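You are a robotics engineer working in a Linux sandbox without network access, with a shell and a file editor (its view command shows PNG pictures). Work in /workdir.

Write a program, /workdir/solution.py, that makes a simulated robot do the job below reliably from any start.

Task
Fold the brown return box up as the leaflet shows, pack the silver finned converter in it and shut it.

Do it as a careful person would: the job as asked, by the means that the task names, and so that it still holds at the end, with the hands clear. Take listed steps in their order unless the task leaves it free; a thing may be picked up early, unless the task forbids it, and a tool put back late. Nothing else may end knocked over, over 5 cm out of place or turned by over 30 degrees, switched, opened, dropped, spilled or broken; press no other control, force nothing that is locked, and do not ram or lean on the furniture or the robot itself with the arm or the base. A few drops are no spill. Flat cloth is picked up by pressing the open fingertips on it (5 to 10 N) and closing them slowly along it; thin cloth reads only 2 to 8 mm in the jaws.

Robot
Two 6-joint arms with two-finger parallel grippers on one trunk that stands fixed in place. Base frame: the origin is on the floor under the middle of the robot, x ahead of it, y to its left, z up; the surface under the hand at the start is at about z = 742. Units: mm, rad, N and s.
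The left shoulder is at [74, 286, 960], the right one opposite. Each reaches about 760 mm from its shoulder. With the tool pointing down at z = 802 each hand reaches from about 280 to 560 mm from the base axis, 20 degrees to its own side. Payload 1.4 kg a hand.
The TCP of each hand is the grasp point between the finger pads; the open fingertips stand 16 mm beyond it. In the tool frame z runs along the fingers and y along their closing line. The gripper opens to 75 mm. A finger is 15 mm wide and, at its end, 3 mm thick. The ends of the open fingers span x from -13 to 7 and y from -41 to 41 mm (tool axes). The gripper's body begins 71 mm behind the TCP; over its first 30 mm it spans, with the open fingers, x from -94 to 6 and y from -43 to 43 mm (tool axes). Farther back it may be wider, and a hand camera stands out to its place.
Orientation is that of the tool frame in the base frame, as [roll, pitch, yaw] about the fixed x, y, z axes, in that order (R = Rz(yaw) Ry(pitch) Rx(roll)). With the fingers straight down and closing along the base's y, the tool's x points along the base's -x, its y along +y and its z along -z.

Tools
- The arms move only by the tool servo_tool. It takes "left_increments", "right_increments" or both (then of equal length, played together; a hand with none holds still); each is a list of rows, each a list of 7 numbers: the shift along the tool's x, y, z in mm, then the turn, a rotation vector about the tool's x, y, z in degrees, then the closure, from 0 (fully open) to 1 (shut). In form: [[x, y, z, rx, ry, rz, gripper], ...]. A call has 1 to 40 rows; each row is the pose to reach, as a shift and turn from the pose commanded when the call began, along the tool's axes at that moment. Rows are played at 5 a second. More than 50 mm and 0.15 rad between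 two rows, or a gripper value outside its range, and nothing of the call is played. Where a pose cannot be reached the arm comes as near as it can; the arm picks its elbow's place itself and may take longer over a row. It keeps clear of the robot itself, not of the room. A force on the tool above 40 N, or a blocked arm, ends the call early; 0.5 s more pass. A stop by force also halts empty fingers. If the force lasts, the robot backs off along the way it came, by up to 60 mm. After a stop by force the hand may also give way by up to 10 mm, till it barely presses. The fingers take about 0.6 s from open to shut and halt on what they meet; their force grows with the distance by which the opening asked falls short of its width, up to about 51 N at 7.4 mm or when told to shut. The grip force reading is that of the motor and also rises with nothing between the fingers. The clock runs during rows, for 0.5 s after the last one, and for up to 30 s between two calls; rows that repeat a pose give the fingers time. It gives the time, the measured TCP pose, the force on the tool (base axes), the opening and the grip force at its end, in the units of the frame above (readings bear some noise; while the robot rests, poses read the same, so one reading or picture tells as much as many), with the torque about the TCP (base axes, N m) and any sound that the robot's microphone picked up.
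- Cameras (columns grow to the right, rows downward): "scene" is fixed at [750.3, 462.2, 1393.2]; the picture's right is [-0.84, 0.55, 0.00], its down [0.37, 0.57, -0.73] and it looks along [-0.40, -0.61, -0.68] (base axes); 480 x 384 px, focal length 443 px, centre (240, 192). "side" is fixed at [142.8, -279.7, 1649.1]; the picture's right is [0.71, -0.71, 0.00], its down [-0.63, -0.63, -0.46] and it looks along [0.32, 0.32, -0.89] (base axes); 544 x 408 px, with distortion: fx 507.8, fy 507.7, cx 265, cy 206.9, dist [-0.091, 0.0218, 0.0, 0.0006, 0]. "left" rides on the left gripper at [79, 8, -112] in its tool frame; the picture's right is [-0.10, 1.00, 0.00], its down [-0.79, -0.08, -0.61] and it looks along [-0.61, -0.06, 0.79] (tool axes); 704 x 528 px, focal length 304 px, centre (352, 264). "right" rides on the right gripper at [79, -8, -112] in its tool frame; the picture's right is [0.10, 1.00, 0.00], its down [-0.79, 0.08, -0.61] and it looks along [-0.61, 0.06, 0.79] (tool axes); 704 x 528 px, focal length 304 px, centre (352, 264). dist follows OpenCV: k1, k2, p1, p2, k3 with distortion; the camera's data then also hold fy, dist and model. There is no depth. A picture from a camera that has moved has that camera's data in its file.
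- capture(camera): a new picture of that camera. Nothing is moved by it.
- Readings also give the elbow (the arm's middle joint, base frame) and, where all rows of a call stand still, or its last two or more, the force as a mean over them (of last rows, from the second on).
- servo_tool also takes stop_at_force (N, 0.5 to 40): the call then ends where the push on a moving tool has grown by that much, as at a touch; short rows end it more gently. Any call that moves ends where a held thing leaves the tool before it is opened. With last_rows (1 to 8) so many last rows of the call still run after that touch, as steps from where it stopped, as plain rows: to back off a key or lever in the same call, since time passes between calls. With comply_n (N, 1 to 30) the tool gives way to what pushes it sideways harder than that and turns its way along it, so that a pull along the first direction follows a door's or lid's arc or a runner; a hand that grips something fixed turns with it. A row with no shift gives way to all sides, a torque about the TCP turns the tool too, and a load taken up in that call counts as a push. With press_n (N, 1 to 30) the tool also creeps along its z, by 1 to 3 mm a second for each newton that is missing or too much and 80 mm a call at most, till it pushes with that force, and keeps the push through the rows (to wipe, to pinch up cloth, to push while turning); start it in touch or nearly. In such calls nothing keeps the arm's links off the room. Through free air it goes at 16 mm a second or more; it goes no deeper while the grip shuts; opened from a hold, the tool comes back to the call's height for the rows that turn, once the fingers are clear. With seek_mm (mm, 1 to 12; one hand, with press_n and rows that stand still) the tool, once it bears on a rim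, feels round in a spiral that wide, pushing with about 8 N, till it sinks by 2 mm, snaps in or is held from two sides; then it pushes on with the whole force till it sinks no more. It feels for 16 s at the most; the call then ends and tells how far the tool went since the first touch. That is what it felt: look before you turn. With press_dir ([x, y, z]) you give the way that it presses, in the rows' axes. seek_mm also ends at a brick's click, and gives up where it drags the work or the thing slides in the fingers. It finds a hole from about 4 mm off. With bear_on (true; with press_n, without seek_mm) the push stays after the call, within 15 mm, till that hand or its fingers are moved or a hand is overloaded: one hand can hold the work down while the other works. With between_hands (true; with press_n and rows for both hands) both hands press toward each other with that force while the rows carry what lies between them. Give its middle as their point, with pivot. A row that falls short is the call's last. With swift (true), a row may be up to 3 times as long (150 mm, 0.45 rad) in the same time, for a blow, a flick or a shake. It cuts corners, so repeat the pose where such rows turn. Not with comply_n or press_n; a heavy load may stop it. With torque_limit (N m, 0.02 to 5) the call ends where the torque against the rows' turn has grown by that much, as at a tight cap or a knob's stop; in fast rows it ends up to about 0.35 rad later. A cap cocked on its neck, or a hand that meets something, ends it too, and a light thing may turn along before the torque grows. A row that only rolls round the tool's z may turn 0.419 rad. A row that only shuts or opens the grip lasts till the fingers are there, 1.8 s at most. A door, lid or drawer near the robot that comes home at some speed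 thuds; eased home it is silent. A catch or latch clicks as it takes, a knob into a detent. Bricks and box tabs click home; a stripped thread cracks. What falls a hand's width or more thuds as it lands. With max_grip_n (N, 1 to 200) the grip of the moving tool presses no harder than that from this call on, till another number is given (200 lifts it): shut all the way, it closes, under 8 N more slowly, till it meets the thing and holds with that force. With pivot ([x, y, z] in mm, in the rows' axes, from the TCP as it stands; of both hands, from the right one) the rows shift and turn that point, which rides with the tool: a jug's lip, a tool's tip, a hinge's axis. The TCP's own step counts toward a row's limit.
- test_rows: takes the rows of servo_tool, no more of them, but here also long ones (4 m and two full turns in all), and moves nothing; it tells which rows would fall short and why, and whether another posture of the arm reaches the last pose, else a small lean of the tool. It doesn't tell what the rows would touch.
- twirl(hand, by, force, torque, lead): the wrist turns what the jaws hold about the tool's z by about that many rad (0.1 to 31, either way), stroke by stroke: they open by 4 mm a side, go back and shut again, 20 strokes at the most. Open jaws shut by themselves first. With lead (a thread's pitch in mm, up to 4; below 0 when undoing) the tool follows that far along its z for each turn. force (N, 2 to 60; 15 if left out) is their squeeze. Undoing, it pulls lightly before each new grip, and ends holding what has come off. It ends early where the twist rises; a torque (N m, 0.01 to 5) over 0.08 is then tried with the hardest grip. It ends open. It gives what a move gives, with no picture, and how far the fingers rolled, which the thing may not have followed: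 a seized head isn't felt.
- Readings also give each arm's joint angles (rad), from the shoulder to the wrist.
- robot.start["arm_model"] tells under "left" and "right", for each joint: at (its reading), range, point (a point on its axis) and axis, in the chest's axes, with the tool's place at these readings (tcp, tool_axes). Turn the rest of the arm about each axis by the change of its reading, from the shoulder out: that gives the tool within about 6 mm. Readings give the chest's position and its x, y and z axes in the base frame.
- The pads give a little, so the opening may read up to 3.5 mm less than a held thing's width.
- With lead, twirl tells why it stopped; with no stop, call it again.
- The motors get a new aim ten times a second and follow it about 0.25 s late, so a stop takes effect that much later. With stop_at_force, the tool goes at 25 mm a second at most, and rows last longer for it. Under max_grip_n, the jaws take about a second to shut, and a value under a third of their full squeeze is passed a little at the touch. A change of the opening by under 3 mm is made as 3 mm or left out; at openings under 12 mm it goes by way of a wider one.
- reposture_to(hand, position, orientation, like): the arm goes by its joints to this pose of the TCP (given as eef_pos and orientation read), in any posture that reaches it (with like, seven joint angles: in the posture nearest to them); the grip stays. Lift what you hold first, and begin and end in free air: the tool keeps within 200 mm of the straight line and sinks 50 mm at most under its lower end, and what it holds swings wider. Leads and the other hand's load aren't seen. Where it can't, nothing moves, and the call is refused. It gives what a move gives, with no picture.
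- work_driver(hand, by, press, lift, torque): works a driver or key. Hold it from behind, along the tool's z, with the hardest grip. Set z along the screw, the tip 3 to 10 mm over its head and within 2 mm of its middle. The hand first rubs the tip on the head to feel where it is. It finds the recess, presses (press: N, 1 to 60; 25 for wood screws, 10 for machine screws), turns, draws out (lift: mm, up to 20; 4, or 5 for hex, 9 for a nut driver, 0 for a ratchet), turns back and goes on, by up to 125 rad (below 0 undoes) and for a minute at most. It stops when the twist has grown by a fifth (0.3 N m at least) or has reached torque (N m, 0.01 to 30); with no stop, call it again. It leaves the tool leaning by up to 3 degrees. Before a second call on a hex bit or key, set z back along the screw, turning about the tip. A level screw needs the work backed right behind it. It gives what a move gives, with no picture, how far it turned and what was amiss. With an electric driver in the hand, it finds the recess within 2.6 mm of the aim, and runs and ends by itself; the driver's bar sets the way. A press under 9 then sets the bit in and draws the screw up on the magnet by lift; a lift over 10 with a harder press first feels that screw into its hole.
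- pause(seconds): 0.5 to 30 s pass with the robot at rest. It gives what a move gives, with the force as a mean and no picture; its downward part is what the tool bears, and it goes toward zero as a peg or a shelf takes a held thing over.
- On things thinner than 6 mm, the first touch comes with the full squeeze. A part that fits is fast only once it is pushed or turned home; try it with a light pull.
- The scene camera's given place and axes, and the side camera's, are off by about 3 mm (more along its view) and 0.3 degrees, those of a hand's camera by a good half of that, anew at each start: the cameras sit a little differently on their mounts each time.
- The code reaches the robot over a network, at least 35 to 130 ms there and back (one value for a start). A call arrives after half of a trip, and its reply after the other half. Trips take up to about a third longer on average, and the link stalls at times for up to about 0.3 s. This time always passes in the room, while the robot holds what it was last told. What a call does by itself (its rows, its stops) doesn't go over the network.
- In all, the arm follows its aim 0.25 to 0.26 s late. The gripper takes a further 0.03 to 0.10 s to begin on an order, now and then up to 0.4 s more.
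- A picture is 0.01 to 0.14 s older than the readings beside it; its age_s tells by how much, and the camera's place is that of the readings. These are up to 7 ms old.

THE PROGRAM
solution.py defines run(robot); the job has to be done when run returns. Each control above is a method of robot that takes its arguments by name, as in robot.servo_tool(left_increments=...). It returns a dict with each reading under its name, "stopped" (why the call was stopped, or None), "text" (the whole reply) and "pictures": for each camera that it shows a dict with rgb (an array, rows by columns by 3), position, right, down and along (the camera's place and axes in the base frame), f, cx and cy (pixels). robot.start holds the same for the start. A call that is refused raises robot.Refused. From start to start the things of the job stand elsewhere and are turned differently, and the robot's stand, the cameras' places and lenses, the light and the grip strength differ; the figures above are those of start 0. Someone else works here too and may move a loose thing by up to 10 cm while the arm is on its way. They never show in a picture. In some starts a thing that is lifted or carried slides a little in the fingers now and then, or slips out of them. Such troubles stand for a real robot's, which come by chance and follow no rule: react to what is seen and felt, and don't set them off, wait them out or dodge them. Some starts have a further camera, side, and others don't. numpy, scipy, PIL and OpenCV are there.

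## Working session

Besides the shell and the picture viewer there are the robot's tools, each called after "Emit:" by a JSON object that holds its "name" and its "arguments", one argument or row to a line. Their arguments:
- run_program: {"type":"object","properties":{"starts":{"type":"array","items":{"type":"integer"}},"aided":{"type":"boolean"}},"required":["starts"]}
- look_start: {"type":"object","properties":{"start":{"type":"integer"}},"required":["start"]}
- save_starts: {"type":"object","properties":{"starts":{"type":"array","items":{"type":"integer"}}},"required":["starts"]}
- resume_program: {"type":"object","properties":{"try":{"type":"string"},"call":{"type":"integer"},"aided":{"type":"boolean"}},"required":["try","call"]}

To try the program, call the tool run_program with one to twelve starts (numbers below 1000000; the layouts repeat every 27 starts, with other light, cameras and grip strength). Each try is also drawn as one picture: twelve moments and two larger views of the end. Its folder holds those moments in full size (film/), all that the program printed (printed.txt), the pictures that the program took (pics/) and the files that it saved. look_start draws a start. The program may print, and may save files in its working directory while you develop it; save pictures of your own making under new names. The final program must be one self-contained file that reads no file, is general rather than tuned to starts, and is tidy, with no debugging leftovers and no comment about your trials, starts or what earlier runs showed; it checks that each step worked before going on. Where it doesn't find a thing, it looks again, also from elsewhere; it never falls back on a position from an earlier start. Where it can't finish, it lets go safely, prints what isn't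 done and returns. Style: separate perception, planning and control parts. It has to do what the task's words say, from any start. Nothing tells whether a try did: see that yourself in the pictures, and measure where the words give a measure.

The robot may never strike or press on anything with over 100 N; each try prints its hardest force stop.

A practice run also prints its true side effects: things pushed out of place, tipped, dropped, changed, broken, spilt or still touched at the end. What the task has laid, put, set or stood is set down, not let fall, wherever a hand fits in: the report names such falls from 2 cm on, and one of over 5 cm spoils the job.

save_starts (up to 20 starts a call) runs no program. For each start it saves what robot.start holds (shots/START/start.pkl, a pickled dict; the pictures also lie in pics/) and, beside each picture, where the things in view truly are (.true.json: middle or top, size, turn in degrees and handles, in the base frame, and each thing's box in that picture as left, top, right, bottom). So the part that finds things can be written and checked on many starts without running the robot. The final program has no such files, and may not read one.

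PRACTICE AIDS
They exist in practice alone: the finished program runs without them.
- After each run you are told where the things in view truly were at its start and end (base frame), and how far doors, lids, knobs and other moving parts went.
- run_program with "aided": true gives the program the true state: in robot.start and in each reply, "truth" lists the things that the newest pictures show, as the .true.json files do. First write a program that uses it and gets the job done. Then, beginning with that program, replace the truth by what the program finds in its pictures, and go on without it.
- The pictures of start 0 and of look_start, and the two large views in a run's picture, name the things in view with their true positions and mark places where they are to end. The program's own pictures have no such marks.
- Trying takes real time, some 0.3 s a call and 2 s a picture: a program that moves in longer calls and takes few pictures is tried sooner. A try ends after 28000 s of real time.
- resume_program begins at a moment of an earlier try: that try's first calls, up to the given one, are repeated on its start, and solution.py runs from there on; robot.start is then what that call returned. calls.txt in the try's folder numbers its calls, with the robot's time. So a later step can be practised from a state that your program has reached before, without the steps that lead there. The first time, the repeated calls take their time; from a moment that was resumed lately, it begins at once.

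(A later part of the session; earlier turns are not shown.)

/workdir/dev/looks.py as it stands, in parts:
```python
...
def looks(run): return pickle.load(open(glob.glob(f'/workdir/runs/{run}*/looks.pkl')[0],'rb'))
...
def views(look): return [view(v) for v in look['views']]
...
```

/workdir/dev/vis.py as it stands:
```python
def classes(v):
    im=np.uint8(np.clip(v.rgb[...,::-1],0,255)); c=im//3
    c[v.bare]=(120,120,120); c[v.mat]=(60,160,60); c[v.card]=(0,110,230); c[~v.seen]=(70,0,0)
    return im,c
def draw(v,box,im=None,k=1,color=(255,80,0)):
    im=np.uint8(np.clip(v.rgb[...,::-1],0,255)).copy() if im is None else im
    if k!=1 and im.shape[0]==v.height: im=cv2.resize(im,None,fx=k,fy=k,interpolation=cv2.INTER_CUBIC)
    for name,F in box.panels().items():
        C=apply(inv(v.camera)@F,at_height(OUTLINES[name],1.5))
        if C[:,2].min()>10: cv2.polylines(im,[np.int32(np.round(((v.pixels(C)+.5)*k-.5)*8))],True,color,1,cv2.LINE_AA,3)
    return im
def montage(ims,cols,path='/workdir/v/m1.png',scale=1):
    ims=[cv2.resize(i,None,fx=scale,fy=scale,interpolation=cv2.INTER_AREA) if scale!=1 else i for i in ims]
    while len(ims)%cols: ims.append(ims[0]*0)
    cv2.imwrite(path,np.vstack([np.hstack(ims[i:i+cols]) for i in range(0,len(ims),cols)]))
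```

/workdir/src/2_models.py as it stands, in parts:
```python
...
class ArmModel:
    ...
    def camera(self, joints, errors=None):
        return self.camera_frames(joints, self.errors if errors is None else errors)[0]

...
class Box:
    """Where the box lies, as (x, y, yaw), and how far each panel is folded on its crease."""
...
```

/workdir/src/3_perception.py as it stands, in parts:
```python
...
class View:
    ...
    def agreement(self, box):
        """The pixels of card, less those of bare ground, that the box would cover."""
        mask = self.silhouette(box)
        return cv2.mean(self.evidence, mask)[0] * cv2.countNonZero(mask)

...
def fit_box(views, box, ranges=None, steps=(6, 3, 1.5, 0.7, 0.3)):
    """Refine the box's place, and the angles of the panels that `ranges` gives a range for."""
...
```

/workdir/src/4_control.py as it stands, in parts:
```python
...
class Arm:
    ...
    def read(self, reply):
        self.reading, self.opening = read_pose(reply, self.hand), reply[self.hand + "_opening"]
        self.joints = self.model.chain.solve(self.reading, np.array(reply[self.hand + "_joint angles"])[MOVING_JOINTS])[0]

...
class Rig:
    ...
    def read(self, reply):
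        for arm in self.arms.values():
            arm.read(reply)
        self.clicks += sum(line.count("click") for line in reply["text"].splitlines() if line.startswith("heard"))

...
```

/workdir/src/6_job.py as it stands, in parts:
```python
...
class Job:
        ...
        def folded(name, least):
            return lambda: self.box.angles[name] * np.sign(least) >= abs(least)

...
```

```bash
cd /workdir; sed -n 270,500p src/5_planning.py
```

```text
        return Aim(lid @ pose(rotation, position), opening, -side * push * lid[:3, 1])

    return [
        Stroke([jaws(outside, 60, -26, 75), jaws(outside, 60, -26), jaws(outside, 28, -8)], 10, 2),
        Stroke([jaws(outside + 20, 28, -7), jaws(outside + 32, 24, -2, push=1.5)], 5),
        Stroke([jaws(over, 21, 1, push=2.5)], 5, 2),
        Stroke([jaws(over, 0, 5, dip=0)], 5, 5),
        Stroke([jaws(over, 22)] * 2 + [jaws(over - 10, 60, -14)] * 2 + [jaws(over - 10, 60, -14, 85)], 12),
    ]


def carry_by_side(models, box, goal):
    """The hand and the pinch on a side wall that slide the box farthest toward the goal, and where it gets to."""
    way = np.r_[goal[:2] - box.place[:2], wrap(goal[2] - box.place[2])]
    count = int(max(norm(way[:2]) / 25, abs(way[2]) / 10)) + 1
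    boxes, options = [box.at(box.place + way * k / count) for k in range(count + 1)], []
    for hand in HANDS:
        for wall, side in (("left side", 1), ("right side", -1)):
            for flip in (1, -1):
                def grasp(b, angle=78, up=0):
                    return astride(b, wall, {wall: angle}, (0, side * (99.5 + up)), (0, -side, 0), (-flip, 0, 0))

                first = Aim(pose(grasp(box)[:3, :3], grasp(box, box.angles[wall] + 3)[:3, 3]), 36)
                poses = [first.drawn_back(55).pose] + [grasp(b, up=2) for b in boxes]
                reached = min(reachable(models[hand], poses), sum(np.cumprod([clear_of_shelf(T) for T in poses]))) - 1
                if box.angles[wall] > 45 and reached > 1:
                    loose = Aim(grasp(boxes[reached - 1], 75), 20)
                    take = [Stroke([first.drawn_back(55), first.drawn_back(2)]), Stroke([Aim(grasp(box, 76), 14), Aim(grasp(box), 0)], 8, 2)]
                    slide = [Stroke([Aim(T, 0) for T in poses[1:reached + 1]], 10, 2, 0.08)]
                    let_go = [Stroke([loose] * 3 + [loose.drawn_back(55).opened(24)], 12, 0)]
                    options.append(((reached, hand, side, flip), Pinch(take, slide, let_go, 78), boxes[reached - 1]))
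    if not options:
        raise Trouble("the box's sides are out of reach")
    rank, pinch, end = max(options, key=lambda option: option[0])
    return rank[1], pinch, end


FRONT_LINE = 12


def panel_in_box(name, angles):
    """The pose of a panel in the box's own frame."""
    box = Box(np.zeros(3)).folded(angles)
    return inv(box.frame) @ box.panels()[name]


def inner_wall_frame(wall, top, inner):
    return panel_in_box("inner wall", {"front wall": wall, "wall top": top, "inner wall": inner})


def front_lift_strokes(box, firmness):
    """A finger pad prises the three front panels off the bench by friction on their edge and lifts them."""
    def pad(u, z, force=(0, 0)):
        return lengthwise(box, u, FRONT_LINE, z, 6, 40, force, -1)

    def lifted(t):
        inner = min(12, 0.3 * t)
        u, _, z = apply(inner_wall_frame(0.4 * t, 0.6 * t - inner, inner), (-129, 0, 0))
        return pad(u + 2, z, (np.interp(z, (15, 50), (firmness, 5)), np.interp(z, (0, 10, 30), (1, 2, 1.5))))

    return [
        Stroke([pad(-139, 70), pad(-138, 14)]),
        Stroke([pad(-136, 1, (0, -3))], 5),
        Stroke([pad(-129, 0, (2, -3)), pad(-128, 0, (0.4 * firmness, -3)), pad(-127, 0, (0.7 * firmness, -4)), pad(-127, 0, (firmness, -4))], 3),
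        Stroke([lifted(t) for t in range(0, 25, 2)], 5),
        Stroke([lifted(t) for t in range(26, 61, 3)], 5),
        Stroke([pad(-95, 54, (3.5, 1)), pad(-60, 62, (3, 0))], 5),
        Stroke([pad(-95, 52), pad(-125, 52), pad(-155, 50), pad(-160, 100)], 8, 0),
    ]


def behind_inner_wall(box, wall, bend, tilt, opening, force, radius):
    """The nearer finger's back on the inner wall, which is bent by `bend` from the front wall."""
    top = np.interp(bend, (0, 20, 70, 150, 180), (0, 10, 58, 72, 90))
    frame = inner_wall_frame(wall, top, bend - top)
    u, _, z = apply(frame, (-94 - radius, 0, 0)) - np.interp(wall + bend, (120, 200), (3, 0)) * (ry(-tilt) @ (1, 0, 0))
    return lengthwise(box, u, FRONT_LINE, z, tilt, opening, force * frame[(0, 2), 2], 1)


def front_bend_strokes(box):
    """Stand the front wall against the ears and crease its top, then let it spring back."""
    def finger(u, z, force=(0, 0), opening=34):
        return lengthwise(box, u, FRONT_LINE, z, 32, opening, force, 1)

    def under(radius, angle, force=(0, 0)):
        c, s = cos_sin(angle)
        return finger(-49 - radius * c, max(radius * s, 12), force, 34 if radius < 70 else 14)

    def behind(*values):
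        return behind_inner_wall(box, *values, 25)

    wall = min(box.angles["front wall"], 50)
    bends = ((15, 32, 34, 4), (35, 32, 36, 5.5), (55, 32, 38, 6), (72, 30, 39, 7), (85, 30, 39, 8))
    return [
        Stroke([finger(-155, 90, opening=14), under(108, wall - 12), under(91, wall - 14), under(76, wall - 8),
                under(68, wall + 1, (2, 1)), under(66, max(wall + 5, 47), (2.5, 1))], 8),
        Stroke([behind(angle, 10, 32, 34, 2.6) for angle in range(62, 87, 6)], 6),
        Stroke([behind(92, *bend) for bend in bends], within=2, tries=2),
        Stroke([behind(90, 60, 32, 40, 2), behind(75, 45, 32, 40, 0), finger(-60, 68), finger(-100, 66), finger(-110, 100)], 8),
    ]


def front_roll_strokes(box):
    """Roll the inner wall over the ears, then draw it to the front wall between the jaws."""
    def behind(*values):
        return behind_inner_wall(box, *values, 28)

    def jaws(u, z, opening, up):
        return lengthwise(box, u, FRONT_LINE, z, 0, opening, (0, up), -1)

    rising = [behind(wall, bend, 32, 42, force) for wall, bend, force in ((40, 40, 0), (46, 44, 0), (58, 52, 1), (70, 60, 2))]
    rolls = ((80, 68, 32, 42, 3), (85, 76, 32, 42, 4), (87, 90, 28, 42, 7), (88, 104, 20, 40, 8), (88, 120, 10, 36, 8))
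    return [
        Stroke([rising[0].moved(box.frame[:3, :3] @ (-20, 0, 40))] + rising, 6),
        Stroke([behind(*roll) for roll in rolls], within=2, tries=2),
        Stroke([jaws(-51.5, 8, 29, -5)], 4),
        Stroke([jaws(-51, 7, 20, -2), jaws(-51, 9, 14, 1)], 1),
    ]


def on_front_wall(box, z, opening, up=0, v=0):
    """Jaws astride the doubled front wall."""
    return lengthwise(box, -45.7, v, z, 0, opening, (0, up))


def tab_strokes(box, grip):
    """Take the doubled wall high up with a light grip and push the inner wall's tabs down into their slots."""
    def jaws(z, opening, up):
        return on_front_wall(box, z, opening, up, FRONT_LINE)

    push = min(grip, 28)
    return [Stroke([jaws(8, 15, 3), jaws(19, 15, 3)], 3, grip=FULL_GRIP), Stroke([jaws(18, 0, 0)], 2, 5, grip=grip),
            Stroke([jaws(17, 0, -grip / 2), jaws(14, 0, -push), jaws(6, 0, -push)], 2, 2)]


def pitched(box, aim, angle):
    """The aim of the hand on the front wall that tips the box up on that wall's foot."""
    foot = box.frame @ shift((-50.5, 0, 0))
    return Aim(foot @ pose(ry(-angle)) @ inv(foot) @ aim.pose, aim.opening)


def lid_raise_strokes(box):
    """Shut fingers go under the lid while the box is tipped, and then swing the back wall up with it."""
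    def tip(u, z, tilt, force=(0, 0)):
        return lengthwise(box, u, 0, z, -tilt, 0, force, skew=np.interp(u, (60, 160), (0, 18)))

    def under(radius, angle, force=0):
        c, s = cos_sin(angle)
        return tip(49 + radius * c, 1.5 + radius * s, np.interp(angle, (20, 70), (56, 45)), (-force * s, force * c))

    reach = [Stroke([tip(235, 90, 56), tip(232, 18, 56)]),
             Stroke([under(135, 6), under(132, 14, 1), under(130, 20, 1)], 8)]
    swing = [Stroke([under(np.interp(angle, (20, 60), (130, 115)), angle, 1.4) for angle in range(25, 81, 5)], 10),
             Stroke([under(115, angle, 1.6) for angle in (85, 90, 95, 100)], 10, 2),
             Stroke([under(115, angle) for angle in range(90, 29, -10)] + [tip(215, 60, 50), tip(215, 150, 45)], 15)]
    return reach, swing


def on_lid(box, wall, lid, force, radius=56, tilt=45):
    """Shut fingers on the lid's outer face."""
    frame = panel_in_box("lid", {"back wall": wall, "lid": lid})
    u, _, z = apply(frame, (87 + radius, 0, -2))
    return lengthwise(box, u, 10, z, -tilt, 0, force * frame[(0, 2), 2], skew=np.interp(wall + lid, (40, 100), (25, 10)))


def lid_over_strokes(box):
    """Stand the back wall up and bring the lid half way over, so that its wings enter the box."""
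    return [
        Stroke([lengthwise(box, u, 10, z, -56, skew=25) for u, z in ((195, 85), (185, 20), (155, 18))], 12),
        Stroke([on_lid(box, wall, 0, 1.5, np.interp(wall, (20, 70), (68, 58)), np.interp(wall, (20, 70), (56, 45))) for wall in range(15, 91, 5)], 10),
        Stroke([on_lid(box, 90, lid, np.interp(lid, (0, 12), (1.8, 3))) for lid in range(0, 46, 5)], 6),
    ]


def tuck_strokes(box):
    """Strokes for each hand in turn: the left lowers the lid while the right guides the flap behind the front wall."""
    def tip(u, z, tilt, force=0):
        return lengthwise(box, u, 0, z, tilt, 0, (force, 0))

    flush = lengthwise(box, -31, -10, 41, 72, force=(0, -8))
    return [
        ("right", Stroke([tip(-45, 55, 68), tip(-80, 55, 50), tip(-80, 52, 15)], 10)),
        ("left", Stroke([on_lid(box, 90, lid, 3) for lid in (55, 63)], within=1.5)),
        ("right", Stroke([tip(-62, 49, 15)], within=2, tries=2)),
        ("right", Stroke([tip(-48, 46, 15, 1.5), tip(-36, 44, 22, 3)], within=1.5)),
        ("left", Stroke([on_lid(box, 90, lid, 3.5) for lid in (70, 77)], within=1.5)),
        ("right", Stroke([tip(-60, 60, 30), tip(-100, 90, 35)], 8)),
        ("right", Stroke([flush.raised(34), flush.raised(17)])),
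        ("right", Stroke([flush.eased(), flush.eased(0.6), flush], 4, 2)),
        ("left", Stroke([on_lid(box, 90, 90, 0).raised(height) for height in (18, 70)], 5)),
        ("right", Stroke([flush.eased(), flush.raised(14), flush.raised(50)], 3)),
    ]


@dataclass(frozen=True)
class Carry:
    """The hand that carries the converter, and its aims: on the converter where it lies, on the way, and at the goal."""

    hand: str
    take: Aim
    way: list
    put: Aim


def plan_carry(models, start, turning_point, goal, floor=0.0, height=15.0):
    """The most upright grip that takes the converter low over the bench to a point with room to turn it,
    from there at `height` to the goal, and down onto the floor; None if there is no such grip."""
    least = wrap(goal[2] - start[2], 180)
    for tilt in (0, 10, 20, 28, -10, -20):
        for hand in HANDS[::-1]:
            for flip in (0, 180):
                grip = rz(flip) @ (9 * np.tan(tilt * DEG), 0, 3 + abs(tilt) / 14)
                for turn in (least, least - np.copysign(180, least)):
                    def held(position, share, z):
                        frame = shift((0, 0, z)) @ on_table((*position[:2], start[2] + share * turn))
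                        return Aim(frame @ pose(facing(flip, tilt), grip), 0, np.array([0, 0, CONVERTER_WEIGHT]))

                    take, put = held(start, 0, 0).eased(), held(goal, 1, floor).pushing((0, 0, -3))
                    way = [held(start, 0, 15), *(held(turning_point, share, 15) for share in np.linspace(0, 1, 7)),
                           held(turning_point, 1, height), held(goal, 1, height)]
                    poses = [aim.pose for aim in (take.raised(67), take, *way, put, put.raised(70))]
                    if reachable(models[hand], poses, 0.08) == len(poses) and all(map(clear_of_shelf, poses)):
                        return Carry(hand, take, way, put)
    return None
```

```bash
cd /workdir; cat src/6_job.py
```

```text
# -------------------------------------------------------------------------------------- the job

FRONT = ("front wall", "wall top", "inner wall")
WINGS = ("right wing", "left wing")
FOLD_RANGES = {
    "left side": (0, 100), "right side": (0, 100), "left front ear": (0, 110), "right front ear": (0, 110),
    "left back ear": (-95, 110), "right back ear": (-95, 110), "front wall": (0, 92), "wall top": (0, 95), "inner wall": (0, 105),
    "back wall": (0, 92), "lid": (-5, 100), "left wing": (0, 110), "right wing": (0, 110), "flap": (0, 110),
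}
LOOKOUTS = ((165, 165), (110, 200), (210, 190))


@dataclass(frozen=True)
class Step:
    """A goal, the test that it is reached, the action that gets there, and the panels that may move meanwhile."""

    goal: str
    reached: object
    action: object
    panels: tuple = ()
    attempts: int = 4


class Job:
    def __init__(self, robot):
        self.rig = Rig(robot)
        self.arms = self.rig.arms
        self.models = {hand: arm.model for hand, arm in self.arms.items()}
        self.box = Box(WORK_CENTRE)
        self.strip = self.sites = self.converter = None
        self.holds = {}
        self.watched = ()
        self.attempt = 0
        self.creased_wings = set()
        self.packed = False

    def steps(self):
        def folded(name, least):
            return lambda: self.box.angles[name] * np.sign(least) >= abs(least)

        def box_at(site, distance=12, angle=6):
            return lambda: near(self.box.place, getattr(self.sites, site), distance, angle)

        yield Step("find the blank and calibrate the arms on it", lambda: self.sites is not None, self.calibrate)
        yield Step("put the converter out of the way", self.converter_parked, self.park_converter, attempts=7)
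        yield Step("lay the blank straight", box_at("sides"), lambda: self.drag(self.sites.sides), attempts=7)
        for hand in HANDS:
            name = f"{hand} side"
            yield Step(f"fold up the {name}", folded(name, 52), partial(self.fold_side, hand), (name,))
        for hand in HANDS[::-1]:
            side, front, back = (f"{hand} {part}" for part in ("side", "front ear", "back ear"))
            yield Step(f"fold in the {front}", folded(front, 72), partial(self.fold_ear, front, 160, 80), (side, front))
            yield Step(f"prop the {side} on its back ear", folded(back, -38), partial(self.fold_ear, back, -130, 88), (side, back))
        yield Step("turn the box crosswise", box_at("front"), self.turn_box, attempts=6)
        yield Step("lift the front wall", folded("front wall", 17), self.lift_front, FRONT)
        yield Step("crease the front wall's top", lambda: sum(self.box.angles[name] for name in FRONT) > 65, self.bend_front, FRONT)
        yield Step("roll the inner wall in and lock its tabs", folded("front wall", 76), self.lock_front, FRONT)
        for hand in HANDS:
            name = f"{hand} back ear"
            yield Step(f"fold in the {name}", folded(name, 83), partial(self.fold_in_back_ear, name), (name,))
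        yield Step("raise the back wall", folded("back wall", 26), self.raise_back_wall, ("back wall", "lid"))
        for name in WINGS:
            yield Step(f"fold the {name}", folded(name, 66), partial(self.fold_wing, name), ("back wall", name))
        for name in WINGS:
            yield Step(f"crease the {name}", lambda name=name: name in self.creased_wings, partial(self.crease_wing, name), ("back wall", name))
        yield Step("fold the flap", folded("flap", 56), self.fold_flap, ("back wall", "lid", "flap"))
        yield Step("pack the converter", lambda: self.packed, self.pack, ("back wall",), attempts=6)
        yield Step("shut the lid", lambda: self.box.angles["back wall"] > 78 < self.box.angles["lid"], self.shut, ("back wall", "lid"))

    def achieve(self, step):
        """Work at a step until a look at the box shows that it is done."""
        self.watched = step.panels
        for self.attempt in range(step.attempts):
            if step.reached():
                return True
            try:
                step.action()
                self.look()
            except Trouble as trouble:
                print(f"Trying to {step.goal}: {trouble}.")
                self.start_afresh()
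        return step.reached()

    def start_afresh(self):
        self.let_go()
        try:
            if self.sites is not None:
                self.look()
        except Trouble as trouble:
            print(f"Looking again: {trouble}.")

    def let_go(self):
        """Both hands let go of what they hold and draw clear of the box."""
        for hand in sorted(HANDS, key=lambda hand: hand in self.holds):
            for _ in range(3):
                try:
                    self.release(hand)
                    break
                except Trouble as trouble:
                    print(f"Drawing back the {hand} hand: {trouble}.")

    # Looking

    def free_hands(self):
        """The hands that hold nothing; the one that reaches farther across comes first."""
        return sorted(set(HANDS) - set(self.holds), key=lambda hand: SIDE_OF[hand] * (self.arms[hand].aim.point[1] - self.box.place[1]))

    def views_from(self, place, out, height, opening=0):
        """Views by the free hands alone: an arm under load bends, which puts its camera off."""
        hands = self.free_hands()
        for hand in hands:
            self.rig.hop(hand, perch(hand, place, out, height, opening))
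        return [self.rig.view(hand) for hand in hands]

    def look(self):
        """Find the box anew, from other places too if need be."""
        ranges = {name: FOLD_RANGES[name] for name in self.watched}
        for lookout in LOOKOUTS:
            views = self.views_from(self.box.place, *lookout)
            box = fit_box(views, self.box, ranges)
            if misfit(views, box) > POOR_FIT:
                box = fit_box(views, search_box(views, self.box, 130, 60), ranges)
            if misfit(views, box) <= POOR_FIT:
                self.box = box
                return views
        raise Trouble("the box is not to be seen")

    def check_box_in_place(self):
        before = self.box.place
        self.look()
        if not near(before, self.box.place, 12, 7):
            raise Trouble("the box has moved")

    def find_blank(self):
        for offset in (0, -70, 70):
            views = self.views_from(WORK_CENTRE + (0, offset, 0), 130, 200, WIDE_OPEN)
            for view in views:
                box = search_box([view], Box(WORK_CENTRE), 200, 180)
                if blank_in_camera(view, box) is not None:
                    return box
        raise Trouble("the blank is not to be seen")

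    def calibrate(self):
        """Both cameras view the flat blank from many postures, which tells where the hands truly are."""
        self.box = self.find_blank()
        views = self.views_from(self.box.place, *LOOKOUTS[0], WIDE_OPEN)
        for hand in HANDS:
            self.rig.hop(OTHER[hand], aside(OTHER[hand], self.box.place))
            for aim in calibration_aims(self.models[hand], hand, self.box):
                self.rig.hop(hand, aim)
                views.append(self.rig.view(hand))
            self.rig.hop(hand, perch(hand, self.box.place))
        views += self.views_from(self.box.place, *LOOKOUTS[0], WIDE_OPEN)
        poses = [blank_in_camera(view, search_box([view], self.box, 60, 18)) for view in views]
        sightings = [(view, *found) for view, found in zip(views, poses) if found is not None]
        if min(sum(view.hand == hand for view, _, _ in sightings) for hand in HANDS) < 12:
            raise Trouble("the blank shows in too few pictures")
        errors, place, misses = calibrate(self.models, sightings, self.box.place)
        if np.percentile(misses, 90) > 12:
            raise Trouble("the blank has moved")
        for hand, arm in self.arms.items():
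            tips = tips_in_camera(arm.model, [view for view in views if view.hand == hand])
            arm.recalibrate(errors[hand], tips)
        for view in views:
            view.camera = self.models[view.hand].camera(view.joints)
        self.box = Box(place)
        self.strip = find_strip(views, self.box)
        self.sites = choose_sites(self.strip)

    def locate_converter(self):
        """Look for the converter where it was seen last, then all over the strip."""
        self.let_go()
        x, y = WORK_CENTRE[0], self.strip.right
        spots = [(x, y + 130), (x + 60, y + 190), (x - 70, y + 190), (x, y + 280)]
        for place in ([] if self.converter is None else [self.converter + (0, 60, 0)]) + spots:
            self.converter = find_converter(self.views_from(place, 110, 190), np.array([x + 20, place[1] - 40]), 250)
            if self.converter is not None:
                return
        raise Trouble("the converter is not to be seen")

    # Holding and working

    def release(self, hand):
        """The hand lets go, draws back along its fingers and rises."""
        arm = self.arms[hand]
        aim = arm.aim.eased()
        if aim.point[2] < TABLE + 100:
            loose = aim.opened(max(aim.opening, 24) if arm.opening > 1.2 else 0)
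            away = loose.raised(6).drawn_back(45)
            self.rig.run(hand, Stroke([arm.aim.eased(0.5), aim], 10, 0), Stroke([loose], rest=2, grip=FULL_GRIP),
                         Stroke([loose.raised(6), away, away.raised(max(TABLE + 105 - away.point[2], 0))], 15, 0))
        self.holds.pop(hand, None)
        if hand in self.rig.adrift:
            self.rig.regain(hand)

    def hold(self, hand, plan):
        """Hold the box down at the planned spot, unless the hand does so already."""
        if self.holds.get(hand) is plan:
            return
        self.let_go()
        self.holds[hand] = plan
        self.rig.hop(OTHER[hand], perch(OTHER[hand], self.box.place))
        self.rig.hop(hand, plan(self.box, hand).raised(67))
        self.check_box_in_place()
        self.rig.run(hand, *press_strokes(plan(self.box, hand)))
        self.check_box_in_place()

    def clamp(self):
        """The right hand takes the box by its doubled front wall, unless it has it already."""
        if self.holds.get("right") is on_front_wall:
            return
        self.let_go()
        self.look()
        self.holds["right"] = on_front_wall
        self.perform("right", [Stroke([on_front_wall(self.box, z, 36) for z in (85, 52)]), Stroke([on_front_wall(self.box, 14, 36)], 10),
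                               Stroke([on_front_wall(self.box, 14, 0)], rest=6, grip=30)])
        if not 5 < self.arms["right"].opening < 14:
            raise Trouble("the fingers missed the front wall")
        self.check_box_in_place()

    def perform(self, hand, strokes):
        self.rig.hop(hand, strokes[0].aims[0])
        self.rig.run(hand, *strokes)

    def pinch(self, hand, pinch):
        self.perform(hand, pinch.take)
        if not 0.8 < self.arms[hand].opening < 5:
            raise Trouble("the fingers missed the card")
        self.rig.run(hand, *pinch.turn, *pinch.let_go)

    def expect(self, angles):
        self.box = self.box.folded(angles)

    def move_box_by_clamp(self, site):
        self.clamp()
        if not near(self.box.place, site, 12, 6):
            grasp = inv(self.box.frame) @ self.arms["right"].aim.pose
            start, end = (Aim(frame @ grasp, 0) for frame in (self.box.frame, on_table(site)))
            self.rig.run("right", Stroke([start.raised(4), end.raised(4), end.pushing((0, 0, -10))], 10, 2, 0.06))
            self.box = self.box.at(site)
            self.look()

    def carry_converter(self, plan):
        """Take the converter where it is seen from right above it, and set it down as planned."""
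        for _ in range(3):
            carry = plan(self.converter)
            if carry is None:
                raise Trouble("the converter is out of reach")
            hand, arm, before = carry.hand, self.arms[carry.hand], self.converter
            self.rig.hop(OTHER[hand], aside(OTHER[hand], self.box.place))
            self.rig.hop(hand, carry.take.opened(WIDE_OPEN).raised(67))
            self.converter = find_converter([self.rig.view(hand)], before, 130)
            if self.converter is None:
                raise Trouble("the converter is gone")
            if norm(self.converter[:2] - before[:2]) < 25 and abs(wrap(self.converter[2] - before[2], 180)) < 15:
                break
        carry = plan(self.converter)
        if carry is None or carry.hand != hand:
            raise Trouble("the converter has moved")
        self.perform(hand, [Stroke([carry.take.opened(WIDE_OPEN).raised(height) for height in (67, 35)], within=3, tries=2)])
        self.rig.run(hand, Stroke([carry.take.opened(WIDE_OPEN).moved(arm.bias * (1, 1, 0))], 12), Stroke([carry.take], rest=5, grip=FULL_GRIP))
        if not 44 < arm.opening < 55:
            self.open_and_rise(hand, WIDE_OPEN)
            raise Trouble("the fingers missed the converter")
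        try:
            self.rig.play(hand, arm.path(Stroke(carry.way, 12)))
            self.rig.run(hand, Stroke(carry.way[-1:], within=2))
            self.rig.play(hand, arm.path(Stroke([carry.put.moved(arm.bias * (1, 1, 0))], 6, 2)))
            self.converter = np.r_[carry.put.point[:2], wrap(place_of(carry.put.pose)[2], 180)]
        except Trouble:
            if arm.opening > 40:
                self.rig.play(hand, arm.path(Stroke([arm.aim.moved((0, 0, carry.put.point[2] - arm.aim.point[2]))], 6)))
            raise
        finally:
            self.open_and_rise(hand, 57)

    def open_and_rise(self, hand, opening):
        loose = self.arms[hand].aim.eased().opened(opening)
        self.rig.run(hand, Stroke([loose], rest=3), Stroke([loose.raised(70)], 10, 0))

    # The steps' actions

    def converter_parked(self):
        return self.converter is not None and near(self.converter, self.sites.parking, 20, 12)

    def park_converter(self):
        def plan(start):
            turning = (min(start[0] + 85, 430), self.strip.right + 85, 45)
            return plan_carry(self.models, start, turning, self.sites.parking) or plan_carry(self.models, start, turning, turning)

        if covers(self.box, self.sites.parking, 45):
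            return self.drag(self.box.place + (0, 70, 0))
        self.locate_converter()
        if not self.converter_parked():
            self.carry_converter(plan)
            self.locate_converter()

    def drag(self, goal):
        hand, strokes, end = drag_strokes(self.models, self.box, goal)
        self.rig.hop(OTHER[hand], aside(OTHER[hand], self.box.place))
        self.perform(hand, strokes)
        self.box = end

    def fold_side(self, hand):
        self.hold(OTHER[hand], hold_on_base)
        self.perform(hand, side_strokes(self.box, hand, 18 + self.attempt))
        self.expect({f"{hand} side": 69})

    def fold_ear(self, name, goal, wall_angle):
        hand = name.split()[0]
        self.hold(OTHER[hand], hold_on_lid)
        pinch = ear_pinch(self.models[hand], self.box, name, goal, wall_angle)
        self.pinch(hand, pinch)
        self.expect({name: spring_back(pinch.angle)})

    def turn_box(self):
        self.let_go()
        self.look()
        hand, pinch, end = carry_by_side(self.models, self.box, self.sites.front)
        self.rig.hop(OTHER[hand], aside(OTHER[hand], self.box.place))
        self.pinch(hand, pinch)
        self.box = end

    def lift_front(self):
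        self.hold("left", hold_between_ears)
        self.perform("right", front_lift_strokes(self.box, 12 + 2 * self.attempt))
        self.expect({"front wall": 33, "wall top": 5})

    def bend_front(self):
        self.hold("left", hold_between_ears)
        self.perform("right", front_bend_strokes(self.box))
        self.expect({"front wall": 53, "wall top": 35})

    def lock_front(self):
        self.hold("left", hold_between_ears)
        self.perform("right", front_roll_strokes(self.box))
        self.rig.clicks = 0
        for grip in (16, 24, 34, 50):
            if self.rig.clicks < 2:
                self.rig.run("right", *tab_strokes(self.box, grip))
        self.rig.run("right", Stroke([on_front_wall(self.box, 10, 20, v=FRONT_LINE)], 8, 2, grip=FULL_GRIP),
                     Stroke([on_front_wall(self.box, 80, 28, v=FRONT_LINE)], 8, 0))
        if self.rig.clicks:
            self.expect({"front wall": 89, "wall top": 81, "inner wall": 98, "left side": 88, "right side": 88,
                         "left front ear": 90, "right front ear": 90})

    def fold_in_back_ear(self, name):
        self.hold("right", hold_on_front_wall)
        pinch = ear_pinch(self.models["left"], self.box, name, 172, 88, 9)
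        self.pinch("left", pinch)
        self.expect({name: spring_back(min(pinch.angle, 160))})

    def raise_back_wall(self):
        self.clamp()
        level = self.arms["right"].aim.eased()
        reach, swing = lid_raise_strokes(self.box)
        self.rig.run("right", Stroke([pitched(self.box, level, 10)], 5, 1, 0.04))
        try:
            self.perform("left", reach)
        finally:
            self.rig.run("right", Stroke([level.pushing((0, 0, -8))], 5, 1, 0.04))
        self.rig.run("left", *swing)
        self.expect({"back wall": 43})

    def fold_wing(self, name):
        self.move_box_by_clamp(self.sites.left_wing if name == "left wing" else self.sites.right_wing)
        pinch = wing_pinch(self.models["left"], self.box, name)
        self.pinch("left", pinch)
        self.expect({name: spring_back(pinch.angle)})

    def crease_wing(self, name):
        self.move_box_by_clamp(self.sites.packing)
        self.rig.run("right", Stroke([self.arms["right"].aim.pushing((0, 0, -20))], 5))
        *squeeze, let_go = wing_squeeze_strokes(self.box, name)
        self.perform("left", squeeze)
        if 4 < self.arms["left"].opening < 8.5:
            self.creased_wings.add(name)
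            self.expect({name: 94})
        self.rig.run("left", let_go)

    def fold_flap(self):
        self.hold("right", hold_on_front_wall)
        pinch = flap_pinch(self.models["left"], self.box)
        self.pinch("left", pinch)
        self.expect({"flap": spring_back(pinch.angle), "back wall": 22})

    def converter_in_box(self):
        place = find_converter(self.look(), self.box.place, 40, TABLE + CARD)
        return place is not None and abs(wrap(place[2] - self.box.place[2] - 90, 180)) < 25

    def pack(self):
        self.let_go()
        if self.attempt == 0 or not self.converter_in_box():
            self.locate_converter()
            self.look()
            turning, inside = apply(self.box.frame, [(-115, 0, 0), (1.7, 0, 0)])
            self.carry_converter(lambda start: plan_carry(self.models, start, turning, (*inside[:2], self.box.place[2] + 90), CARD, 48))
        self.packed = self.converter_in_box()

    def shut(self):
        self.hold("right", hold_on_front_wall)
        self.perform("left", lid_over_strokes(self.box))
        self.holds.clear()
        for hand, stroke in tuck_strokes(self.box):
            self.rig.run(hand, stroke)
        self.expect({"back wall": 88, "lid": 93, "flap": 90})


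def run(robot):
    job = Job(robot)
    steps = list(job.steps())
    for index, step in enumerate(steps):
        if not job.achieve(step):
            job.let_go()
            print("Not done:", "; ".join(left.goal for left in steps[index:]) + ".")
            return
    print("The box is folded, packed and shut.")
```

```bash
cd /workdir; cat dev/wrap.py dev/looks.py dev/sub.py dev/load.py; nproc; free -g
```

```text
# ---- development wrapper: logs estimates against the truth, saves states and views
import pickle, time, os
FROM = None
LAST = None
SHORT = {n: ''.join(w[0] for w in n.split()) for n in PANELS}; SHORT.update(flap='fl', lid='lid')
class Logged:
    def __init__(s, robot):
        s.robot, s.start, s.Refused, s.calls, s.truth, s.fresh, s.log, s.t = robot, robot.start, robot.Refused, 0, {}, {}, [], 0
        s.note(robot.start)
    def note(s, r):
        s.t = r.get('time_s', s.t)
        if 'truth' in r:
            s.fresh = {t['name'].replace('brown return box', '').replace('lid wing', 'wing').replace('lid flap', 'flap').strip() or 'box': t for t in r['truth']}
            s.truth.update(s.fresh)
    def __getattr__(s, name):
        if name.startswith('__'): raise AttributeError(name)
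        def call(**k):
            try: r = getattr(s.robot, name)(**k)
            except s.robot.Refused: s.calls += 1; raise
            s.calls += 1; s.note(r)
            if r.get('stopped'): print('   STOP call', s.calls, r['stopped'][:110])
            if name != 'capture':
                extra = [l for l in r['text'].splitlines() if l.startswith('heard') or 'reach' in l]
                if extra: print('   call', s.calls, extra[0][:130])
                s.log.append(dict(call=s.calls, name=name, text=r['text'], truth=s.fresh, hand=next((h for h in HANDS if h + '_increments' in k), None)))
            return r
        return call
def true_place(t):
    pairs = [((0, 0), t['box']['centre'][:2])] if 'box' in t else []
    pairs += [(p, t[k]['pivot'][:2]) for k, p in (('left side', (0, 81.5)), ('right side', (0, -81.5)), ('front wall', (-49, 0)), ('back wall', (49, 0))) if k in t]
    if len(pairs) < 2: return None
    a, b = (np.array([complex(*p[i]) for p in pairs]) for i in (0, 1))
    w = np.angle(((b - b.mean()) * (a - a.mean()).conj()).sum()); c = b.mean() - a.mean() * np.exp(1j * w)
    return np.array([c.real, c.imag, w / DEG])
def r1(v): return np.round(np.array(v, float), 1).tolist()
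class DevRig(Rig):
    def view(s, hand):
        picture = s.robot.capture(camera=hand)["pictures"][hand]; model = s.arms[hand].model
        joints = model.chain.solve(camera_pose(picture) @ inv(model.mount), s.arms[hand].joints)[0]
        v = View(picture, hand, joints, model.camera(joints)); v.raw = dict(picture={k: (np.uint8(x) if k == 'rgb' else x) for k, x in picture.items()}, hand=hand, joints=joints, call=s.robot.calls, truth=dict(s.robot.fresh))
        s.seen.append(v); return v
    def play(s, hand, path, grip=None):
        try: Rig.play(s, hand, path, grip)
        finally:
            a = s.arms[hand]; R = s.robot; B = inv(s.job.box.frame)
            if R.log: R.log[-1]['dev'] = 'aim %s is %s open %.1f' % (*('(%d %d %d)' % tuple(np.round(apply(B, p))) for p in (a.aim.point, apply(a.tips(), a.aim.contact))), a.opening)
class DevJob(Job):
    def __init__(s, robot):
        Job.__init__(s, robot); s.rig.__class__ = DevRig; s.rig.seen = []; s.rig.job = s; s.looks = []
    def keep(s, kind, views, **more):
        s.looks.append(dict(kind=kind, views=[dict(v.raw, camera=v.camera) for v in views], truth=dict(s.rig.robot.truth), watched=s.watched, holds=list(s.holds), **more))
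    def look(s):
        before = s.box; R = s.rig.robot; n = len(s.rig.seen)
        try: views = Job.look(s)
        except Trouble: s.keep('lost', s.rig.seen[n:], before=(before.place, before.angles)); raise
        t = {**views[0].raw['truth'], **R.fresh}; p = true_place(t)
        line = '  look %d (call %d) %s misfit %.2f' % (len(s.looks), R.calls, r1(s.box.place), misfit(views, s.box))
        if p is not None: line += ' err %s' % r1(s.box.place - p)
        print(line, ' '.join('%s %.0f/%s' % (SHORT[k], s.box.angles[k], '%.0f' % t[k]['now'] if k in t else '?') for k in PANELS if k in s.watched or (k in t and abs(t[k].get('now', 0) - s.box.angles[k]) > 9)), '(%d views)' % (len(s.rig.seen) - n) * (len(s.rig.seen) - n > len(views)))
        s.keep('look', views, before=(before.place, before.angles), after=(s.box.place, s.box.angles)); s.rig.seen.clear()
        return views
    def calibrate(s):
        try: Job.calibrate(s)
        finally: s.keep('calibrate', s.rig.seen, after=(s.box.place, s.box.angles)); s.rig.seen.clear()
        print('  strip', r1(list(vars(s.strip).values())), {h: r1(m.errors[:6] / DEG) + r1((m.mount @ m.tips_in_camera)[:3, 3]) for h, m in s.models.items()})
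_find, _calibrate = find_converter, calibrate
def calibrate(models, sightings, place):
    out = _calibrate(models, sightings, place); print('  sightings', len(sightings), 'misses', r1(np.percentile(out[2], (50, 90, 100)))); return out
def find_converter(views, centre, distance, floor=TABLE):
    score, place = max(converter_match(view, centre, distance, floor) for view in views); t = JOB.rig.robot.truth.get('silver finned converter')
    print('  converter %d' % len(JOB.looks), r1(place), 'score %.2f' % score, 'true', t and (t['centre'], t['yaw'], t.get('tilt')))
    JOB.keep('converter', views, args=(centre, distance, floor)); return _find(views, centre, distance, floor)
def state(job):
    arms = {h: dict({k: v for k, v in vars(a).items() if k not in ('model', 'aim')}, aim=vars(a.aim), errors=a.model.errors, tips=a.model.tips_in_camera) for h, a in job.arms.items()}
    return dict(start={k: v for k, v in job.rig.robot.start.items() if k != 'pictures'}, calls=job.rig.robot.calls, truth=job.rig.robot.truth, arms=arms, box=(job.box.place, job.box.angles), strip=job.strip and vars(job.strip),
                holds={h: f.__name__ for h, f in job.holds.items()}, converter=job.converter, creased=set(job.creased_wings), packed=job.packed)
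def restore(job, S):
    for h, a in job.arms.items():
        d = dict(S['arms'][h]); a.model.errors, a.model.tips_in_camera = d.pop('errors'), d.pop('tips'); a.aim = Aim(**d.pop('aim')); vars(a).update(d)
    job.rig.robot.calls, job.rig.robot.truth = S['calls'], S['truth']; job.box = Box(*S['box']); job.strip = Strip(**S['strip']); job.sites = choose_sites(job.strip)
    job.holds = {h: globals()[f] for h, f in S['holds'].items()}; job.converter, job.creased_wings, job.packed = S['converter'], S['creased'], S['packed']
def run(robot):
    global JOB
    R = Logged(robot); first = 0
    if FROM:
        first = int(FROM[1]) + 1; S = pickle.load(open('/workdir/runs/%s/state_%s.pkl' % FROM, 'rb')); R.start = S['start']
    JOB = job = DevJob(R)
    if FROM: restore(job, S)
    steps = list(job.steps())
    try:
        for k, step in enumerate(steps):
            if k < first: continue
            ok = job.achieve(step); print('== %d %s: %s, attempts %d, call %d, t %.0f' % (k, step.goal, 'ok' if ok else 'FAILED', job.attempt, R.calls, R.t), flush=True)
            if not ok: job.let_go(); return
            if k == LAST: pickle.dump(state(job), open('state_%d.pkl' % k, 'wb')); return
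            pickle.dump(state(job), open('state_%d.pkl' % k, 'wb'))
    finally:
        for look in job.looks:
            for v in look['views']:
                if not isinstance(v['picture']['rgb'], bytes): v['picture']['rgb'] = cv2.imencode('.png', v['picture']['rgb'])[1].tobytes()
        pickle.dump(job.looks, open('looks.pkl', 'wb'))
        with open('trace.txt', 'w') as f:
            for e in R.log:
                t = e['truth']; p = true_place(t); force = [re.search(r'%s_force: (.*)' % h, e['text']) for h in (e['hand'], OTHER.get(e['hand']))]
                f.write('%d %s %s F%s | %s %s\n' % (e['call'], str(e['hand'])[0], e.get('dev', ''), ' o'.join(x[1].replace(',', '') for x in force if x), p is not None and r1(p) or '', ' '.join('%s%.0f' % (SHORT[k], t[k]['now']) for k in PANELS if k in t and abs(t[k].get('now', 0)) > 2)))
import sys; sys.path.insert(0,'/workdir/dev')
from load import *
G=load(); globals().update(G); exec(open('/workdir/dev/vis.py').read())
exec('def true_place'+open('/workdir/dev/wrap.py').read().split('def true_place')[1].split('class DevRig')[0])
def looks(run): return pickle.load(open(glob.glob(f'/workdir/runs/{run}*/looks.pkl')[0],'rb'))
def view(v):
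    p=dict(v['picture']); p['rgb']=cv2.imdecode(np.frombuffer(p['rgb'],np.uint8),1); V=View(p,v['hand'],v['joints'],v['camera']); V.raw=v; return V
def views(look): return [view(v) for v in look['views']]
def true_angles(look):
    t={}; [t.update(v['truth']) for v in look['views']]; t={**look['truth'],**t}
    return {k:t[k]['now'] for k in PANELS if k in t and 'now' in t[k]}
def true_box(look):
    t={}; [t.update(v['truth']) for v in look['views']]; return true_place(t)
def sub(p,a,b,n=1):
    p=p if p.startswith('/') else '/workdir/src/'+p; s=open(p).read(); assert s.count(a)>=1,(p,a); assert n==0 or s.count(a)==1,('ambiguous',p,a); open(p,'w').write(s.replace(a,b))
import glob,json,pickle,os,numpy as np
def load(parts='123456'):
    G={}
    exec(compile(''.join(open(f).read() for f in sorted(glob.glob('/workdir/src/[0-9]_*.py')) if os.path.basename(f)[0] in parts),'solution','exec'),G)
    return G
def start(n): return pickle.load(open(f'/workdir/shots/{n}/start.pkl','rb'))
def truth(n):
    T={}
    for f in sorted(glob.glob(f'/workdir/shots/{n}/pics/*.true.json')):
        t=json.load(open(f))
        for e in (t if isinstance(t,list) else t['things']): T[e['name']]=e
    return T
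STANDS=json.load(open('/workdir/dev/stands.json'))
POSES=json.load(open('/workdir/dev/trueposes.json'))
2
               total        used        free      shared  buff/cache   available
Mem:               3           0           3           0           0           3
Swap:              0           0           0
```

```bash
cd /workdir; ls runs | tail -5; cat runs/065_start1/printed.txt | head -40; cat dev/vis.py; cat runs/064_start1/printed.txt | head -70
```

```text
061_start1
062_start1
063_start1
064_start1
065_start1
  look 0 (call 184) [363.4, 92.7, 4.8] misfit 0.01 err [4.8, 0.5, -0.4] ls 14/0 
  look 1 (call 187) [363.4, 92.7, 4.8] misfit 0.01 err [4.8, 0.5, -0.4] ls 14/0 
  look 2 (call 194) [363.1, 95.2, 4.8] misfit 0.01 err [4.7, 1.4, -0.4] ls 16/1 
  look 3 (call 201) [363.1, 95.9, 4.8] misfit 0.01 err [4.7, 0.9, -1.1] ls 16/1 
  look 4 (call 208) [363.1, 96.9, 5.2] misfit 0.01 err [4.7, 0.9, -0.8] ls 14/1 
  look 5 (call 215) [363.1, 98.4, 5.4] misfit 0.01 err [4.9, 1.4, -0.5] ls 14/1 
== 3 fold up the left side: FAILED, attempts 3, call 215, t 379
def classes(v):
    im=np.uint8(np.clip(v.rgb[...,::-1],0,255)); c=im//3
    c[v.bare]=(120,120,120); c[v.mat]=(60,160,60); c[v.card]=(0,110,230); c[~v.seen]=(70,0,0)
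    return im,c
def draw(v,box,im=None,k=1,color=(255,80,0)):
    im=np.uint8(np.clip(v.rgb[...,::-1],0,255)).copy() if im is None else im
    if k!=1 and im.shape[0]==v.height: im=cv2.resize(im,None,fx=k,fy=k,interpolation=cv2.INTER_CUBIC)
    for name,F in box.panels().items():
        C=apply(inv(v.camera)@F,at_height(OUTLINES[name],1.5))
        if C[:,2].min()>10: cv2.polylines(im,[np.int32(np.round(((v.pixels(C)+.5)*k-.5)*8))],True,color,1,cv2.LINE_AA,3)
    return im
def montage(ims,cols,path='/workdir/v/m1.png',scale=1):
    ims=[cv2.resize(i,None,fx=scale,fy=scale,interpolation=cv2.INTER_AREA) if scale!=1 else i for i in ims]
    while len(ims)%cols: ims.append(ims[0]*0)
    cv2.imwrite(path,np.vstack([np.hstack(ims[i:i+cols]) for i in range(0,len(ims),cols)]))
  sightings 42 misses [2.0, 3.9, 54.1]
  strip [202.3, 692.3, -201.8, 238.2] {'left': [-0.3, 0.0, -0.1, -2.2, -2.0, 0.4, -0.0, 1.6, 13.5], 'right': [-1.5, -0.0, 0.5, -0.7, -3.3, 0.9, 1.8, -0.1, 13.0]}
  look 1 (call 100) [390.5, 89.2, 11.9] misfit 0.01 err [4.5, -3.2, -0.7]  
== 0 find the blank and calibrate the arms on it: ok, attempts 1, call 100, t 165
  converter 2 [325.4, -143.6, 16.0] score 3.02 true ([328.0, -132.0, 752.0], 17.0, 0)
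  converter 3 [325.9, -133.5, 17.0] score 3.21 true ([328.0, -132.0, 752.0], 17.0, 0)
  converter 4 [411.7, -129.0, 45.0] score 2.78 true ([411.0, -114.0, 752.0], 45.0, 0)
  look 5 (call 129) [390.5, 91.0, 11.8] misfit 0.01 err [4.5, -1.4, -0.9]  
  converter 6 [418.4, -130.1, 43.0] score 2.82 true ([411.0, -114.0, 752.0], 45.0, 0)
  converter 7 [409.1, -111.2, 44.0] score 3.18 true ([411.0, -114.0, 752.0], 45.0, 0)
  converter 8 [557.5, -167.1, -1.0] score 2.82 true ([555.0, -154.0, 752.0], 1.0, 0)
  look 9 (call 160) [390.8, 91.4, 11.8] misfit 0.01 err [4.8, -1.0, -0.9]  
== 1 put the converter out of the way: ok, attempts 2, call 160, t 266
  look 10 (call 171) [365.0, 90.9, 6.0] misfit 0.01 err [4.4, -0.9, -0.6]  
  look 11 (call 182) [362.3, 92.0, 4.5] misfit 0.01 err [3.7, -0.2, -0.8]  
== 2 lay the blank straight: ok, attempts 2, call 182, t 306
  look 12 (call 185) [362.3, 92.0, 4.8] misfit 0.01 err [3.7, -0.2, -0.4] ls 0/0 
  look 13 (call 189) [358.9, 84.5, 4.5] misfit 0.05 err [0.3, -7.7, -0.8] ls 0/0 
  look 14 (call 201) [360.0, 77.8, 4.9] misfit 0.05 err [0.0, -6.2, -0.8] ls 56/70 
== 3 fold up the left side: ok, attempts 1, call 201, t 338
  look 15 (call 208) [366.0, 81.7, 4.9] misfit 0.02 err [6.0, -4.3, -0.7] ls 56/70 rs 0/0 
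  look 16 (call 212) [362.9, 92.9, 7.2] misfit 0.05 err [2.9, 6.9, 1.5] ls 56/70 rs 0/0 
  look 17 (call 224) [363.7, 97.4, 7.5] misfit 0.04 err [2.7, 5.2, 1.2] ls 56/70 rs 0/6 
   STOP call 228 stopped in row 7 (left hand): the force on the tool passed its limit at 40 N (the readings are from after the 
Trying to fold up the right side: stopped in row 7 (left hand): the force on the tool passed its limit at 40 N (the readings are from after the stop); the commanded pose is now the measured one.
  look 18 (call 238) [366.7, 97.0, 6.0] misfit 0.02 err [5.7, -1.2, -1.0] ls 56/70 rs 1/4 
  look 19 (call 241) [366.4, 95.2, 6.2] misfit 0.01 err [5.4, -3.0, -0.8] ls 56/70 rs 3/4 
  look 20 (call 245) [365.6, 106.5, 8.9] misfit 0.06 err [4.6, 8.3, 1.8] ls 56/70 rs 0/4 
   call 249 right hand out of reach, approached as far as the arm can: row 9 (row 9: the arm would meet the other arm; short by 8.0 mm and 0.0
Trying to fold up the right side: the right hand was kept from its path.
   call 252 right hand out of reach, approached as far as the arm can: row 1 (row 1: the arm would meet the other arm; short by 5.0 mm and 0.0
Drawing back the right hand: the right hand was kept from its path.
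   call 255 right hand out of reach, approached as far as the arm can: row 1 (row 1: the arm would meet the other arm; short by 6.0 mm and 0.0
Drawing back the right hand: the right hand was kept from its path.
   call 258 right hand out of reach, approached as far as the arm can: row 1 (row 1: the arm would meet the other arm; short by 6.0 mm and 0.0
Drawing back the right hand: the right hand was kept from its path.
  look 21 (call 265) [367.4, 97.8, 6.6] misfit 0.01 err [6.0, -1.0, -0.2] ls 56/70 rs 3/5 
  look 22 (call 270) [366.7, 95.6, 6.3] misfit 0.01 err [5.3, -3.2, -0.5] ls 56/70 rs 1/5 
  look 23 (call 274) [363.8, 103.6, 8.2] misfit 0.05 err [2.4, 4.8, 1.4] ls 56/70 rs 0/5 
   STOP call 278 stopped in row 9 (left hand): the force on the tool passed its limit at 40 N (the readings are from after the 
   call 278 right hand out of reach, approached as far as the arm can: row 9 (row 9: the arm would meet the other arm; short by 20.0 mm and 0.
Trying to fold up the right side: stopped in row 9 (left hand): the force on the tool passed its limit at 40 N (the readings are from after the stop); the commanded pose is now the measured one.
  look 24 (call 288) [366.0, 103.3, 5.9] misfit 0.01 err [5.8, -1.5, -0.7] ls 56/70 rs 6/6 
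== 4 fold up the right side: FAILED, attempts 3, call 288, t 477
```

```bash
cd /workdir; cat > /tmp/a.py <<'E'
exec(open('/workdir/dev/looks.py').read())
L=looks('065'); l=L[0]; vs=views(l); print(len(vs),[v.hand for v in vs],l['holds'])
b=Box(*l['after'])
ims=[]
for v in vs:
    print(v.camera[:3,3])
    f=fit_box([v],b.folded({'left side':0}))
    print(f.place, v.agreement(f), v.agreement(b))
    im=draw(v,f,k=2); ims.append(im)
montage(ims,len(ims),scale=1/len(ims) if len(ims)>1 else 1)
E
python3 /tmp/a.py
```

```text
1 ['left'] ['right']
[ 273.22624201  305.75589705 1017.80025331]
[363.4  90.5   4.5] 44785.0 45096.0
```

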